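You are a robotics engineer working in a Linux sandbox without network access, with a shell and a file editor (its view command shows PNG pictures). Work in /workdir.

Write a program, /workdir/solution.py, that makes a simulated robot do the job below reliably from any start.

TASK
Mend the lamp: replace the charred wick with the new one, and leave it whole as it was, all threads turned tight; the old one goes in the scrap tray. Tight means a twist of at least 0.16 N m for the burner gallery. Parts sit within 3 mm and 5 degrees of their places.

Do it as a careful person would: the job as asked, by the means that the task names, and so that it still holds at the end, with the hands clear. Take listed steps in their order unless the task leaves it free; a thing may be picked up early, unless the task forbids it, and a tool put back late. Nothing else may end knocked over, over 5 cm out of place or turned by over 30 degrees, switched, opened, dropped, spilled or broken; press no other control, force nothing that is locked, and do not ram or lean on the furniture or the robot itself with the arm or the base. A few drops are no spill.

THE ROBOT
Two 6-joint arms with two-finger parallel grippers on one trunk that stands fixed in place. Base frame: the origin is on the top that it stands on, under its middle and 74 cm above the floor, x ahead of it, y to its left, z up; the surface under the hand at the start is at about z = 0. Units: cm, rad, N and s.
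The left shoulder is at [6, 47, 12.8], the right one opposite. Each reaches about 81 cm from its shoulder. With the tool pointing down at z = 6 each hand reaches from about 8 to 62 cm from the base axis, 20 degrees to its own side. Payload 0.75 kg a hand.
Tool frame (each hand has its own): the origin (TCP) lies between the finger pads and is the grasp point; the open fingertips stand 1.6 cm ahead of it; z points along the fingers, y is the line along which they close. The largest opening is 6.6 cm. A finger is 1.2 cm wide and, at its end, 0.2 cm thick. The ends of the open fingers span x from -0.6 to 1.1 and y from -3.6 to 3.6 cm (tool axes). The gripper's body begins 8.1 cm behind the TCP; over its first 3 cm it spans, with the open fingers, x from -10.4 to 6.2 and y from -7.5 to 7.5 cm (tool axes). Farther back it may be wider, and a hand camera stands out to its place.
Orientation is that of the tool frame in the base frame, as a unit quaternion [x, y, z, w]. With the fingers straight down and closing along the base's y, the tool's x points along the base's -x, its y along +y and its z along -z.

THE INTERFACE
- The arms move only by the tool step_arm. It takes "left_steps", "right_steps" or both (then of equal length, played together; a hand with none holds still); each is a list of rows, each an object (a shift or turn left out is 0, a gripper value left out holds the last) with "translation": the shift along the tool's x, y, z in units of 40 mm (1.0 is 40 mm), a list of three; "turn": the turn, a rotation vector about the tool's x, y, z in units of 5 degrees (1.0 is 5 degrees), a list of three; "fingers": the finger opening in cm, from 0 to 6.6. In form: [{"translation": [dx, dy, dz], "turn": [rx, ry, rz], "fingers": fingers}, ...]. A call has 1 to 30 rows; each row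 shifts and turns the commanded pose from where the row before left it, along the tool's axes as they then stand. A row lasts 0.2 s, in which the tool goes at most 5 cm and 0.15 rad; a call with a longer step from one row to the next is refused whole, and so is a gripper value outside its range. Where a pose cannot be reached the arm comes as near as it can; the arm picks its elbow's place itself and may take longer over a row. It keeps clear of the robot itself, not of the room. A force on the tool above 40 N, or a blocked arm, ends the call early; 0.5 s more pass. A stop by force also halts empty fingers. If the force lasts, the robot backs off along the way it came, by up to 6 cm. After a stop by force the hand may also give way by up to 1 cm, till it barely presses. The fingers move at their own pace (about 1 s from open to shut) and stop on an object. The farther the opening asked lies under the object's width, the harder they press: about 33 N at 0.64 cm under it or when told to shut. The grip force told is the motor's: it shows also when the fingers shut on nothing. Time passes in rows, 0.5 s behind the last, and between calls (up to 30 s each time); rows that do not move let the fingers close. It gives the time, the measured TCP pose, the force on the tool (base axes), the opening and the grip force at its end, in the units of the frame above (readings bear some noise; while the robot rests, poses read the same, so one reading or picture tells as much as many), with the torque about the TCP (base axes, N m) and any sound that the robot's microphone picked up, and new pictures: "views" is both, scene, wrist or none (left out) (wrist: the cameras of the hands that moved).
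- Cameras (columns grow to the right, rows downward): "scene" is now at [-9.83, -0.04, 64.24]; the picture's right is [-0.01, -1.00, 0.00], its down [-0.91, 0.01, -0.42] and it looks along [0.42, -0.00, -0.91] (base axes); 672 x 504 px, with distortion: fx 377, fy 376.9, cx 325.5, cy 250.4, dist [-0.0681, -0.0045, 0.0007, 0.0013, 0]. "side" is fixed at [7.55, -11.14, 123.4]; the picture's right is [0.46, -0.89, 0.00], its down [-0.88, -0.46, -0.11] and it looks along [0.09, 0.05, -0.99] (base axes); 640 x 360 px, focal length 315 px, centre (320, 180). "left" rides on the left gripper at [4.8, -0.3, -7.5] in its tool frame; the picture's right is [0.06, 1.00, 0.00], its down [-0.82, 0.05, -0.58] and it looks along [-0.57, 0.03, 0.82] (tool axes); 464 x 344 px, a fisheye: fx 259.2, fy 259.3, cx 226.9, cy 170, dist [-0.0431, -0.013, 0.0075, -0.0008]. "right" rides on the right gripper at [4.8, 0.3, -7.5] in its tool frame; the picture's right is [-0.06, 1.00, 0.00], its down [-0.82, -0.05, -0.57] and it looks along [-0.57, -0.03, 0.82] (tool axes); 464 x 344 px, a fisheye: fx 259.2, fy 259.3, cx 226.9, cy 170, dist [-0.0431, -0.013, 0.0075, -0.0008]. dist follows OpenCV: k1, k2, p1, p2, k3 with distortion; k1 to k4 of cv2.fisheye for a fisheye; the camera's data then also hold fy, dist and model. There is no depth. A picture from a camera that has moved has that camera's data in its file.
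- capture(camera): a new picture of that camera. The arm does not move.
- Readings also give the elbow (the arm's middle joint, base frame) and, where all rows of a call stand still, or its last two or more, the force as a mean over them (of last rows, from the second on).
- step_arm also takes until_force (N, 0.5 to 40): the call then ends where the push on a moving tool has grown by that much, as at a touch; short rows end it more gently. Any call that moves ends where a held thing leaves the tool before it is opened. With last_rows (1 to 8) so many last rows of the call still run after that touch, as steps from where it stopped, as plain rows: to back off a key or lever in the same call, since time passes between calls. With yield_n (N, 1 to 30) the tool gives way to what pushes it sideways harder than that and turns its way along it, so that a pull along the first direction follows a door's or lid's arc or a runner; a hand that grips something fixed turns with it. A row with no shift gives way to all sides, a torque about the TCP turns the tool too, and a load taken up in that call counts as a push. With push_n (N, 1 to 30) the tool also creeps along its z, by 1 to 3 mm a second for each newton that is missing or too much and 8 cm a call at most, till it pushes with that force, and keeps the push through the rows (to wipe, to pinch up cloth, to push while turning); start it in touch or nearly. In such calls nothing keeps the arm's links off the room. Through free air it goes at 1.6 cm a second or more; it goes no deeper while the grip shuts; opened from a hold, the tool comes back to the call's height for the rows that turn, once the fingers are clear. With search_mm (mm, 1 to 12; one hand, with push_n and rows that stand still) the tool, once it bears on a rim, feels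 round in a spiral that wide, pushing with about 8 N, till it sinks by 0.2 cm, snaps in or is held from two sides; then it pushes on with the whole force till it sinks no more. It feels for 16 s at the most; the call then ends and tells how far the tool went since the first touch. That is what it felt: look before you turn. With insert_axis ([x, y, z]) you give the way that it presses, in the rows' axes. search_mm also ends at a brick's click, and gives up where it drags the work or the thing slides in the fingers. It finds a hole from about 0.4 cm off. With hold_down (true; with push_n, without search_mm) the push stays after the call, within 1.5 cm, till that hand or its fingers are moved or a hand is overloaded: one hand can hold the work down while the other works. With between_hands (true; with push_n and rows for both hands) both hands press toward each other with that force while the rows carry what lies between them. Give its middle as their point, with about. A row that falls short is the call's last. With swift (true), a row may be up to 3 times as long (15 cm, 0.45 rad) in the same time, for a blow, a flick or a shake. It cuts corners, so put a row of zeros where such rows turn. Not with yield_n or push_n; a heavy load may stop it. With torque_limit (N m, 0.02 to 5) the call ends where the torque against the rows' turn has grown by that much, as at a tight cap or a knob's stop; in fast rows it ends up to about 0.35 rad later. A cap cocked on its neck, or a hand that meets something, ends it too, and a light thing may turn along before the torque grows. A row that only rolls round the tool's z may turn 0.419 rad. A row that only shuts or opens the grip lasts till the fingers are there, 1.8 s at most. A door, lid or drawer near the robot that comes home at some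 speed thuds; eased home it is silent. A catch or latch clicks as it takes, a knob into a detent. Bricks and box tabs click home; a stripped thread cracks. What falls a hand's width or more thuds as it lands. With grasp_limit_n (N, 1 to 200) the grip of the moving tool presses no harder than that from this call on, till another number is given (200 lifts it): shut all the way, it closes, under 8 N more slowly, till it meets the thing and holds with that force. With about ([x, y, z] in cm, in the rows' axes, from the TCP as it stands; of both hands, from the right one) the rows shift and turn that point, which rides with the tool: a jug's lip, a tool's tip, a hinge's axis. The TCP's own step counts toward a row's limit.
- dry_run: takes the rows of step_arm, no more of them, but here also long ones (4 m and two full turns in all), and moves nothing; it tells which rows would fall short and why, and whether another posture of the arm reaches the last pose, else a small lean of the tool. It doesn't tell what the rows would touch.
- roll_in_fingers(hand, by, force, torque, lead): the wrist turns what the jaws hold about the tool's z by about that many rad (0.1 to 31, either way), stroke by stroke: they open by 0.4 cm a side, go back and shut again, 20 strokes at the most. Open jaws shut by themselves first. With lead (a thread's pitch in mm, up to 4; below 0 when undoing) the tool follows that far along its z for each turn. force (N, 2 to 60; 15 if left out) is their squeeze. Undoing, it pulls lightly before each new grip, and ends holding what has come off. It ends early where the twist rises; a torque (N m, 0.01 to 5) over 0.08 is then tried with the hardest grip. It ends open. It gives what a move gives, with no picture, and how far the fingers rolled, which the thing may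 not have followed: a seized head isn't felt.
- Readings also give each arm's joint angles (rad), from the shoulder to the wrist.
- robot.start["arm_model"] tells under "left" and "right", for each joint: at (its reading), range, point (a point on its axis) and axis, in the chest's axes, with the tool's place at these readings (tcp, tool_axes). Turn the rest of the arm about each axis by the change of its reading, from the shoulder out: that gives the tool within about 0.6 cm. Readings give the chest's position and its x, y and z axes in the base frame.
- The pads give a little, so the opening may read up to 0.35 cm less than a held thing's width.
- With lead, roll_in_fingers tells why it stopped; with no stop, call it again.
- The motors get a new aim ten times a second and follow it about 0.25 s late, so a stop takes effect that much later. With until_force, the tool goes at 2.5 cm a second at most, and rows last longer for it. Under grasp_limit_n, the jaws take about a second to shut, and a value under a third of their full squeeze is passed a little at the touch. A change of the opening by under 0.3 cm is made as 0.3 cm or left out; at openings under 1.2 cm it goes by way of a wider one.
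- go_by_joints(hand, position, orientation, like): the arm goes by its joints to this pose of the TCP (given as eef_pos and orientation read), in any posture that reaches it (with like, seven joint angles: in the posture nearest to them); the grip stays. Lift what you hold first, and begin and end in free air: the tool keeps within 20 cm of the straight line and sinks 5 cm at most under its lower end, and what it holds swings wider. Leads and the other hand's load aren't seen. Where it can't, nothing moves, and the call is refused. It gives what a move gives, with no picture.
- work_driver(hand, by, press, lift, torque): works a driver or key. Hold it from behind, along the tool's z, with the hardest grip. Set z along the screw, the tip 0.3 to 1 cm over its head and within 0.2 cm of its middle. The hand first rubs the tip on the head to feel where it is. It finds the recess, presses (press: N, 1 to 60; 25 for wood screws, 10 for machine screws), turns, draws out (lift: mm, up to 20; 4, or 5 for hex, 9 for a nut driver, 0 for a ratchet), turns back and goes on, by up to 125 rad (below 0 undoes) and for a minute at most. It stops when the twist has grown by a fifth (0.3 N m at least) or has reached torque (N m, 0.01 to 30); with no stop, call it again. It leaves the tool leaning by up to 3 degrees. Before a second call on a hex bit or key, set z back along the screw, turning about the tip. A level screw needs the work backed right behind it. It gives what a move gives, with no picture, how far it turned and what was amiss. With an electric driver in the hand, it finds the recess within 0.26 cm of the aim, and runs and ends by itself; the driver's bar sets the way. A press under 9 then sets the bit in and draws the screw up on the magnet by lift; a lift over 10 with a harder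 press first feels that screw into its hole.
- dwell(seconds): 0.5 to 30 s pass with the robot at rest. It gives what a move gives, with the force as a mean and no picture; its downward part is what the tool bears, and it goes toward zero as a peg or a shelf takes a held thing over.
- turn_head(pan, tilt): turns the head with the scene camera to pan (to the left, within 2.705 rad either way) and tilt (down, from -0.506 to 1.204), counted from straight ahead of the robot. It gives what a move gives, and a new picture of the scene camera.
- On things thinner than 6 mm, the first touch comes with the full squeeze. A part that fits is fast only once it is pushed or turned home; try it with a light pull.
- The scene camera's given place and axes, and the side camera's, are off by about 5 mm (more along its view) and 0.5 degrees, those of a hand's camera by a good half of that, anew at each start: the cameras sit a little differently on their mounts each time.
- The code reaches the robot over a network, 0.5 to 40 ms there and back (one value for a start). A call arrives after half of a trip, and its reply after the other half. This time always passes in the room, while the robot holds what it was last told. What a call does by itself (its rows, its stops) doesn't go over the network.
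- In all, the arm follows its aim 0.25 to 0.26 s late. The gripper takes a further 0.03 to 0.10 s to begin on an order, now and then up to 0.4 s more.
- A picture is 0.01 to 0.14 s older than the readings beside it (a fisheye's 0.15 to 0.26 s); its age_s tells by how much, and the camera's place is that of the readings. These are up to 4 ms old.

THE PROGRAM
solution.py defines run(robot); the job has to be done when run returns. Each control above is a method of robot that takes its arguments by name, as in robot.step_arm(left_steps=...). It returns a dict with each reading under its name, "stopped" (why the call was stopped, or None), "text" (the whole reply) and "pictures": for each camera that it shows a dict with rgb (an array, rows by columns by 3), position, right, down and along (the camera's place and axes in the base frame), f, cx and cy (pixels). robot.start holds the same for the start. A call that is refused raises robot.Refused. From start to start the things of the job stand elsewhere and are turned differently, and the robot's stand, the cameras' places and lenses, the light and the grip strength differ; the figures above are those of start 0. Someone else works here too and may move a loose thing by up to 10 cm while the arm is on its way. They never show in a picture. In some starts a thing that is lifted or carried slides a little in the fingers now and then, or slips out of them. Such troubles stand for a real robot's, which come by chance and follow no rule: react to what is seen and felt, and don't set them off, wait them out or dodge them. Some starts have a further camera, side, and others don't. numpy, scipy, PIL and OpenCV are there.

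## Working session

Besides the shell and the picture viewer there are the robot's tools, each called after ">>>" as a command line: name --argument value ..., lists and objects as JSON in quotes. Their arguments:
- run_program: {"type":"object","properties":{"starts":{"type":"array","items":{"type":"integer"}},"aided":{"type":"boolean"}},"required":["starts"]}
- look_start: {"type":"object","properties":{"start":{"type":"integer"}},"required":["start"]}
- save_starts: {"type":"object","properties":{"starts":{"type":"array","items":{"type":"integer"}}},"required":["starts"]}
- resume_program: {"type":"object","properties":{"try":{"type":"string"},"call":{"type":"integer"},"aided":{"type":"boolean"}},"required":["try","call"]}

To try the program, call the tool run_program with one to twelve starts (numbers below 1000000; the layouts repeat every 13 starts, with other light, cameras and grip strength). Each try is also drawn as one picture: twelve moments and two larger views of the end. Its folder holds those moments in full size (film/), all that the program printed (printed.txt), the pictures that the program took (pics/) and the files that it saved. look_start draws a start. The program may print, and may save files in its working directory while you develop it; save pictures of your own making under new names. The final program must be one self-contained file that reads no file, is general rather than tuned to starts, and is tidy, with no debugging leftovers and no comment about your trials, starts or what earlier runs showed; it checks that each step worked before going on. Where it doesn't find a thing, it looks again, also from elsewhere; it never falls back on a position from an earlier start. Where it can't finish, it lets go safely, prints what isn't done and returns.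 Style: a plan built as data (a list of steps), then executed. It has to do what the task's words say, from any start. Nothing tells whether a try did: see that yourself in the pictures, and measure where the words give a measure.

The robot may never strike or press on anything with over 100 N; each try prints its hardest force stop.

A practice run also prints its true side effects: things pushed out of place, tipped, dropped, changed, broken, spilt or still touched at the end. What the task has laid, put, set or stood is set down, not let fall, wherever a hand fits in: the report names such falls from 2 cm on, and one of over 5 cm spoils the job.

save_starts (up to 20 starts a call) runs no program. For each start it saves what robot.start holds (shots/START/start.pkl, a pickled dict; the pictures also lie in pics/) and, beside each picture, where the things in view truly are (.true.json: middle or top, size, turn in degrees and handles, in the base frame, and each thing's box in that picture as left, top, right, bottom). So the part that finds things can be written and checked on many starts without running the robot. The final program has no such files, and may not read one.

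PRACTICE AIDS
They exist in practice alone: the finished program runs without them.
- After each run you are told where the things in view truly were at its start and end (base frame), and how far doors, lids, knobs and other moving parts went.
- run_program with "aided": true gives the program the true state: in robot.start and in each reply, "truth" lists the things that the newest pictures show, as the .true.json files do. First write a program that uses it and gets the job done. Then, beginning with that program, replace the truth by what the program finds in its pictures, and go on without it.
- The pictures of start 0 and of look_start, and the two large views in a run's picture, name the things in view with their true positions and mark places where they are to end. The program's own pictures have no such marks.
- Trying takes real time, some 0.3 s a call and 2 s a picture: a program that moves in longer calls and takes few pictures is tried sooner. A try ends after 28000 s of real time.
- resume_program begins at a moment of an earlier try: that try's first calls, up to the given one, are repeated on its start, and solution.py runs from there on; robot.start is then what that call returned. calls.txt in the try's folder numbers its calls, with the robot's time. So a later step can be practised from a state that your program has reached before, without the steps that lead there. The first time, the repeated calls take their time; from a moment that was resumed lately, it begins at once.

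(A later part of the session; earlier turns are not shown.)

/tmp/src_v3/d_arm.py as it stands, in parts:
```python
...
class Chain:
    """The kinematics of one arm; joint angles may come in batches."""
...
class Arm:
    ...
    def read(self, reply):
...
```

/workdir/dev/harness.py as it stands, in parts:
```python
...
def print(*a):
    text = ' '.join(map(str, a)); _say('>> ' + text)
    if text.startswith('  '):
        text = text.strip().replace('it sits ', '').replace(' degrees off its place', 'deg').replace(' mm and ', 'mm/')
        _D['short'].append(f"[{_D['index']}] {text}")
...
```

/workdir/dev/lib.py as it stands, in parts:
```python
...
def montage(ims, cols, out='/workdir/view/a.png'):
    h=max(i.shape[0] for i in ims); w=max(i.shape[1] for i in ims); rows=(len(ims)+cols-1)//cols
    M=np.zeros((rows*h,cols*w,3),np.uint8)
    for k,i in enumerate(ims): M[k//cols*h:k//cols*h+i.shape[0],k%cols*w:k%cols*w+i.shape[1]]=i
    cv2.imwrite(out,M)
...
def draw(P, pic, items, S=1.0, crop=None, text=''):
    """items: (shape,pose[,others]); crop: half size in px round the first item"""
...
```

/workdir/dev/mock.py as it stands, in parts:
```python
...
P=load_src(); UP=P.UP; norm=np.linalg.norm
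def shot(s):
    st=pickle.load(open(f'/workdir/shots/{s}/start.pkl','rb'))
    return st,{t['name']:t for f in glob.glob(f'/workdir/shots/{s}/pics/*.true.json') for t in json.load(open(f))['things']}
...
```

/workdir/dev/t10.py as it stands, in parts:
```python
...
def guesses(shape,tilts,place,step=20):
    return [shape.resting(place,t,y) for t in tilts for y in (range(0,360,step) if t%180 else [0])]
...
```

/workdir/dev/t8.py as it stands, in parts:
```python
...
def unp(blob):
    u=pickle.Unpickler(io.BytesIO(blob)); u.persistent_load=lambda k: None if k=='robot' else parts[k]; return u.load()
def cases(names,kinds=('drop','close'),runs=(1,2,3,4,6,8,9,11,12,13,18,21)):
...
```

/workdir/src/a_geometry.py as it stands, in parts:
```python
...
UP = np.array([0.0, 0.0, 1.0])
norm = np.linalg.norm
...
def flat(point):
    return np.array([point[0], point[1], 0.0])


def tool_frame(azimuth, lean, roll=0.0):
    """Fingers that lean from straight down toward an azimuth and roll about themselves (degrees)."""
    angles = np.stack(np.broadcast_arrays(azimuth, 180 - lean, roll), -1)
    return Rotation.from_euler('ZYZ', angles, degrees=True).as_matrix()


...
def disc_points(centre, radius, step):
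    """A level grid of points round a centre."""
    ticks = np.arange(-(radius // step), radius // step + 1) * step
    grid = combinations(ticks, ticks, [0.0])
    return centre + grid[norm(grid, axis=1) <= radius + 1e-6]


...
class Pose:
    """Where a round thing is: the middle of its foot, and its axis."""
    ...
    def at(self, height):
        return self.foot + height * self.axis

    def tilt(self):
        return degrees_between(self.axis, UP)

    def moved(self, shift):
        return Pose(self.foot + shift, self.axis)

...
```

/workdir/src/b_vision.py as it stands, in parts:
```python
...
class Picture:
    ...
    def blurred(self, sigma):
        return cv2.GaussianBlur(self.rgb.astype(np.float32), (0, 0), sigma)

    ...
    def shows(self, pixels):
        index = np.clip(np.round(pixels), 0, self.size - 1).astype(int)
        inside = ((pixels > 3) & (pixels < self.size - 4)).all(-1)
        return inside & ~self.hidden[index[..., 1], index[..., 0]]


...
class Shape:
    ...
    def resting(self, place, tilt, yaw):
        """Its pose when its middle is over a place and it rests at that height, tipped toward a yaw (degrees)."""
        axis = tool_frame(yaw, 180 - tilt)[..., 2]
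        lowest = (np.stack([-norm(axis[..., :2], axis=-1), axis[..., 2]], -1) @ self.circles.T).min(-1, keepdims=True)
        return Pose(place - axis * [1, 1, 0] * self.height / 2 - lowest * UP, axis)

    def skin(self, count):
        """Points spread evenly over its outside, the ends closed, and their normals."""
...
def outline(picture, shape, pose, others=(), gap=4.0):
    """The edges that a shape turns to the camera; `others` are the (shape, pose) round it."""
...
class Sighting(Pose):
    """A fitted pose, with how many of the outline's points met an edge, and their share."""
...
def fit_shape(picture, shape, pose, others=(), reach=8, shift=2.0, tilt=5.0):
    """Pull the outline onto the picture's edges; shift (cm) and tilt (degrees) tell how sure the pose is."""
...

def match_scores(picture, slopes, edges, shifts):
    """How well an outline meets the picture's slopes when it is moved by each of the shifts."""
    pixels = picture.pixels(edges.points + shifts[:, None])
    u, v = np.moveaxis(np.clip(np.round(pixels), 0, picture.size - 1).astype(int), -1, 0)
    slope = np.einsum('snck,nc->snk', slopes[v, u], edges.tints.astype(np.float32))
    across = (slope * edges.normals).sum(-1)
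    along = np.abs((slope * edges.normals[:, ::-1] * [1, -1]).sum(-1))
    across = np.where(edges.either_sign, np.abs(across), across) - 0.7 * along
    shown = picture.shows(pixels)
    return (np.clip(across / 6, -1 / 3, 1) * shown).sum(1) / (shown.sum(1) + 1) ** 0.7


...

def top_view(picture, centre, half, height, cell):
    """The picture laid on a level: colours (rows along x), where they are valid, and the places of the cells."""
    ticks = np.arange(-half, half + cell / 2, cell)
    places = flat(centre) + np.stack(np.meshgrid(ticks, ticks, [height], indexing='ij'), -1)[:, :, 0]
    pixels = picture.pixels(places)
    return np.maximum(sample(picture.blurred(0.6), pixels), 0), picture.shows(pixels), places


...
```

```bash
cd /workdir/runs; for r in 037_start7 038_start7 039_start7; do echo == $r; grep -n -A8 "left the tool" $r/detail.txt | cut -c1-260 | head -14; tail -3 $r/printed.txt | cut -c1-400; done; grep -n "== " 044_start27/detail.txt | tail -4; tail -12 044_start27/detail.txt | cut -c1-200; cd ../dev; python - <<'EOF'
from mock import *
st,tr=shot(0); c=P.Chain(st,'right'); print(c.range, c.shoulder)
EOF
```

```text
== 037_start7
111:     [108] t=232.4 step_arm stopped=stopped in row 9 (right hand): the held thing left the tool; the commanded pose is now the measured one heard=None
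112:>>   the right arm was stopped: stopped in row 9 (right hand): the held thing left the tool; the commanded pose is now the measured one
113-     [112] right jaws (6.6,) -> 6.59 F [-1.25 -1.57 -3.38]
114-     [116] right move [ 22.35 -15.69  34.33] err [-1.14  0.37  0.23] mm F [ 1.97  1.19 -0.36]
115-     [118] right move [ 21.83 -16.92  37.57] err [ 0.1  -0.38  0.36] mm F [2.16 1.16 4.24]
116-     sight12.0 #19 lamp: at [15.8  -9.89  6.78] moved [-0.03 -0.41 -0.22] tilt [-0.16  0.07] n=163 share=0.96 | err [-0.4  -0.29 -0.22] true tilt 0
117-     pattern tray 0.64 [ 12.8 -30.8   0. ] 256 | err [-0.1 -0.1] yaw -102.0
118-     sight12.0 #19 holder: at [ 1.32 15.34  0.43] moved [-0.    0.01 -0.37] tilt [-0.  0.] n=34 share=0.92
119-     sight12.0 #19 new wick: at [ -3.96 -19.86   1.77] moved [ 0. -0. -0.] tilt [-0. -0.] n=32 share=0.82 | err [-0.26 -0.36 -0.03] true tilt 0
120-     [121] right travel [ 23.92 -16.5   18.01] z [-0.21  0.27 -0.94] q [ 48.  -4. 106.  21.  74. -89.] err [-0.09  0.23 -0.16]
[4] the right arm was stopped: stopped in row 9 (right hand): the held thing left the tool; the commanded pose is now the measured one | [4] the hand cannot get at the chimney | [4] the hand cannot get at the chimney | [4] the hand cannot get at the chimney
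NOT DONE from 4 131 calls 275.9 s, cpu 32
== 038_start7
22:     [104] t=225.9 step_arm stopped=stopped in row 8 (right hand): the held thing left the tool; the commanded pose is now the measured one heard=None
23:>>   the right arm was stopped: stopped in row 8 (right hand): the held thing left the tool; the commanded pose is now the measured one
24-     [108] right jaws (6.6,) -> 6.55 F [-0.77 -1.3  -4.66]
25-     [111] right move [ 22.41 -16.01  34.37] err [-1.7   1.35  1.14] mm F [ 1.34 -0.52  3.03]
26-     [112] right move [ 21.91 -17.18  37.63] err [-1.57  0.88  0.81] mm F [-3.62 -5.17 -7.96]
27-     sight12.0 #3 lamp: at [16.   -9.77  6.13] moved [ 0.13 -0.26 -0.87] tilt [-0.04  0.05] n=165 share=0.98 | err [-0.2  -0.17 -0.87] true tilt 0
28-     pattern tray 0.64 [ 12.8 -30.8   0. ] 256 | err [-0.1 -0.1] yaw -102.0
29-     sight12.0 #3 holder: at [ 1.35 15.4   0.27] moved [ 0.04  0.07 -0.53] tilt [-0.  0.] n=34 share=0.92
30-     sight12.0 #3 new wick: at [ -3.96 -19.86   1.77] moved [ 0. -0. -0.] tilt [-0. -0.] n=32 share=0.82 | err [-0.26 -0.36 -0.03] true tilt 0
31-     [115] right travel [ 23.95 -16.54  18.01] z [-0.21  0.27 -0.94] q [ 46.  -5. 104.  21.  75. -88.] err [0.92 0.01 1.68]
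[4] the right arm was stopped: stopped in row 8 (right hand): the held thing left the tool; the commanded pose is now the measured one | [4] no such method | [4] the hand cannot get at the chimney | [4] the hand cannot get at the chimney
NOT DONE from 4 137 calls 302.6 s, cpu 19
== 039_start7
left_mean force: [1.76, 
capture ['side'] taken
capture ['left'] taken
184:== 8 at call 285 t=576.9 cpu=35
199:== 9 at call 309 t=617.4 cpu=38
230:== 10 at call 348 t=691.6 cpu=42
250:== 11 at call 402 t=771.7 cpu=44
>>   the hand cannot get at the burner gallery
     sight12.0 #49 lamp: at [17.07 -7.16  6.65] moved [ 0.25 -0.1  -0.35] tilt [ 0.12 -0.08] n=204 share=0.87 | err [-0.03 -0.36 -0.35] true tilt 0
     pattern tray 0.47 [ 21.3 -27.5   0. ] 248 | err [-0.3 -0.2] yaw -114.0
     pattern tray 0.45 [ 21.4 -27.4   0. ] 248 | err [-0.2 -0.1] yaw -114.0
     sight12.0 #49 holder: at [-4.25 21.34  0.34] moved [ 0.03  0.06 -0.46] tilt [-0.01 -0.  ] n=34 share=0.89
>> put down what is in the hand
>> let go of the lamp's foot
     [415] left move [16.73  0.23  4.39] err [ 0.54  0.44 -2.14] mm F [-0.07  1.1  -5.52]
     [416] left move [16.5   4.12  6.14] err [-0.46 -0.29 -0.52] mm F [ 1.93 -7.14 -6.04]
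     [419] left travel [29.99 47.01 36.  ] z [ 0.34  0.   -0.94] q [  5. -28. 111.  14.  75. -16.] err [ 2.87 -6.75 -8.13]
>> stand clear
     [421] right travel [ 29.99 -46.99  36.  ] z [ 0.34  0.   -0.94] q [  0. -32.  95.   2.  93.   0.] err [-0.68  0.23  0.46]
[[-3.05  3.05]
 [-1.82  1.22]
 [ 0.03  3.11]
 [-3.05  3.05]
 [-1.83  2.2 ]
 [-3.05  3.05]] [  6.01 -47.02  12.8 ]grep: 039_start7/detail.txt: No such file or directory
```

```bash
cd /workdir; cp -r src /tmp/src_v4; python - <<'EOF'
import re
p='/workdir/src/b_vision.py'; s=open(p).read()
a=s.index('def match_scores'); b=s.index('def top_view')
new='''def slopes_of(picture, blur):
    return np.stack([cv2.Sobel(picture.blurred(blur), cv2.CV_32F, *way) for way in ((1, 0), (0, 1))], -1) * blur / 8


def match_scores(picture, slopes, edges, shifts):
    """How well an outline meets the picture's slopes when it is moved by each of the shifts."""
    pixels = picture.pixels(edges.points + shifts[:, None])
    u, v = np.moveaxis(np.clip(np.round(pixels), 0, picture.size - 1).astype(int), -1, 0)
    slope = np.einsum('snck,nc->snk', slopes[v, u], edges.tints.astype(np.float32))
    across = (slope * edges.normals).sum(-1)
    along = np.abs((slope * edges.normals[:, ::-1] * [1, -1]).sum(-1))
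    across = np.where(edges.either_sign, np.abs(across), across) - 0.7 * along
    shown = picture.shows(pixels)
    return (np.clip(across / 6, -1 / 3, 1) * shown).sum(1) / (shown.sum(1) + 1) ** 0.7


def search_shape(pictures, shape, guesses, radius, others=(), least_blur=0.8):
    """Slide a shape on its level within a radius of each guessed pose; the poses where it matches, best first."""
    cell = min(norm(guesses[0].at(shape.height) - picture.place) / picture.focal[0] for picture in pictures)
    blur = float(np.clip(shape.radius / cell / 16, least_blur, 2.5))
    step, patch, found = 1.3 * blur * cell, max(2.0, 45 * cell), []
    slopes = [slopes_of(picture, blur) for picture in pictures]
    for guess in guesses:
        near = []
        for centre in disc_points(guess.foot, radius + 0.7 * patch, 1.4 * patch):
            shifts, scores = disc_points(np.zeros(3), patch, step), []
            shifts = shifts[norm(centre + shifts - guess.foot, axis=1) <= radius]
            for picture, slope in zip(pictures, slopes) if len(shifts) else ():
                edges = outline(picture, shape, Pose(centre, guess.axis), others, gap=3 * blur)
                if len(edges.points) >= 8 and picture.shows(edges.pixels).any():
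                    scores.append(match_scores(picture, slope, edges, shifts))
            if scores:
                near.append((sum(scores).max(), Pose(centre + shifts[sum(scores).argmax()], guess.axis)))
        found += [(score, pose) for score, pose in near
                  if not any(more > score and norm(pose.foot - other.foot) < 0.7 * shape.radius for more, other in near)]
    return [pose for _, pose in sorted(found, key=lambda item: -item[0])]


def sight(picture, shape, guesses, radius, others=(), shift=0.3, tilt=5.0):
    """The best fit of a shape within a radius of the guessed poses; then it is tried nearer and farther."""
    def best_of(poses, reach):
        fits = [fit_shape(picture, shape, pose, others, reach, shift, tilt) for pose in poses]
        return max(fits, key=lambda fit: fit.share * fit.count ** 0.3, default=Sighting(guesses[0].foot, UP))

    away, tried = guesses[0].at(shape.height) - picture.place, len(guesses) * (3 if radius > 2.5 else 1)
    best = best_of(search_shape([picture], shape, guesses, radius, others)[:tried],
                   int(np.clip(shape.radius * picture.focal[0] / norm(away) / 6, 3, 12)))
    ray = best.at(shape.height) - picture.place
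    return best_of([best.moved(depth * shift * ray / norm(ray)) for depth in (0, -0.6, 0.6, -1.2, 1.2, -1.8, 1.8)], 2)


def sight_in_all(pictures, shape, guesses, radius):
    """The (score, Pose) at which a shape's outline matches best in several pictures together."""
    slopes, found, middle = [slopes_of(picture, 0.8) for picture in pictures], [(0.0, guesses[0])], shape.height / 2
    for pose in search_shape(pictures, shape, guesses, radius, least_blur=1.2 if radius < 6 else 2)[:30]:
        fits = [fit_shape(picture, shape, pose, (), max(3, 1.7 * shape.radius), shape.radius / 12, 4) for picture in pictures]
        scores = [match_scores(picture, slope, outline(picture, shape, fit), np.zeros((1, 3)))
                  for picture, slope, fit in zip(pictures, slopes, fits)]
        axis = sum(fit.axis for fit in fits)
        centre = np.median([fit.at(middle) for fit in fits], 0)
        found.append((np.mean(scores), Pose(centre - middle * axis / norm(axis), axis / norm(axis))))
    return max(found, key=lambda item: item[0])


def glassiness(picture):
    """How much (-1 to 1) each pixel has the green tinge of glass rather than the grey of the bench."""
    colours = picture.blurred(1.2) + 4
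    grey = ~picture.hidden & (colours.min(2) > 0.75 * colours.max(2))
    ratios = colours / np.median(colours[grey], 0) if grey.any() else colours
    green, pale = ratios @ [-0.62, 0.8, -0.18] / np.maximum(ratios.mean(2), 0.6), ratios.min(2) / ratios.max(2)
    return np.where(pale < 0.4, -1, np.clip(green / 0.02 - 1, np.where(pale < 0.85, 0, -1), 1) * (pale > 0.55))


def sight_glass(pictures, shape, rests, spread):
    """The (score, Pose) in which a shape covers most glass; the best rests (x, y, z, tilt, yaw) are varied in turn."""
    def scores_of(rests, count):
        pose, frames = shape.resting(rests[:, :3], *rests.T[3:]), tool_frame(rests[:, 4], 180 - rests[:, 3])
        points, normals = (vectors @ np.swapaxes(frames, 1, 2) for vectors in shape.skin(count))
        points, total = points + pose.foot[:, None], 0
        for picture, image in zip(pictures, images):
            pixels, rays = picture.pixels(points), points - picture.place
            u, v = np.moveaxis(np.clip(np.round(pixels), 0, picture.size - 1).astype(int), -1, 0)
            facing = np.abs((rays * normals).sum(-1)) / norm(rays, axis=-1)
            total += 2 * (image[v, u] * picture.shows(pixels) * facing).mean(1)
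        return total / len(pictures)

    images, random = [glassiness(picture) for picture in pictures], np.random.default_rng(0)
    scores = np.concatenate([scores_of(batch, 55) for batch in np.array_split(rests, 40)])
    for width in np.geomspace(1, 0.15, 10):
        best = rests[np.argsort(-scores)[:int(80 * width)]]
        rests = np.vstack([best] + [best + width * random.normal(0, spread, best.shape) for _ in range(15)])
        scores = scores_of(rests, 377)
    rest = rests[scores.argmax()]
    return scores.max(), shape.resting(rest[:3], *rest[3:])


'''
open(p,'w').write(s[:a]+new+s[b:])
EOF
cd dev; cat > t14.py <<'EOF'
"""shade by edges"""
from t10 import *
ims=[]
for s,kind,k,part,ps,t in cases(['shade'],('drop','close')):
    if len(ps)<3: continue
    c=np.array(t['centre']); t0=time.time(); job=unp(ps[0]['job']); lamp=kind=='drop' and k==0; pics=[p['pic'] for p in ps]; sh=part.shape
    if lamp: G=[sh.resting(job.lamp.at(h),a,y) for h in (10,13,16) for a in (0,20,40,60) for y in (range(0,360,30) if a else [0])]; R=7
    else: G=[sh.resting(P.flat(job.loose[part].foot),0,0)]; R=20
    sc,pose=P.sight_in_all(pics,sh,G,R); print(s,kind,k,f"{sc:.2f}",pose.at(sh.height/2)-c,round(pose.tilt()),t['tilt'],c,job.lamp.foot,f'{time.time()-t0:.0f}s',flush=True)
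    ims+=[draw(P,p,[(sh,pose)],1,None,f'{s} {kind} {k}') for p in pics]
montage(ims,3)
EOF
python t14.py
```

```text
4 drop 0 3.36 [-0.09 -0.15  0.02] 56 56 [19.6  1.2 21.1] [17.67  0.86 -0.01] 30s
6 drop 0 1.01 [-40.15  -1.4    9.59] 1 0 [56.1 -1.3  4.1] [15.73 -3.03 -0.08] 31s
6 drop 3 1.47 [-39.2   10.9   -0.09] 1 0 [56.1 -1.3  4.1] [15.73 -3.03 -0.08] 3s
```

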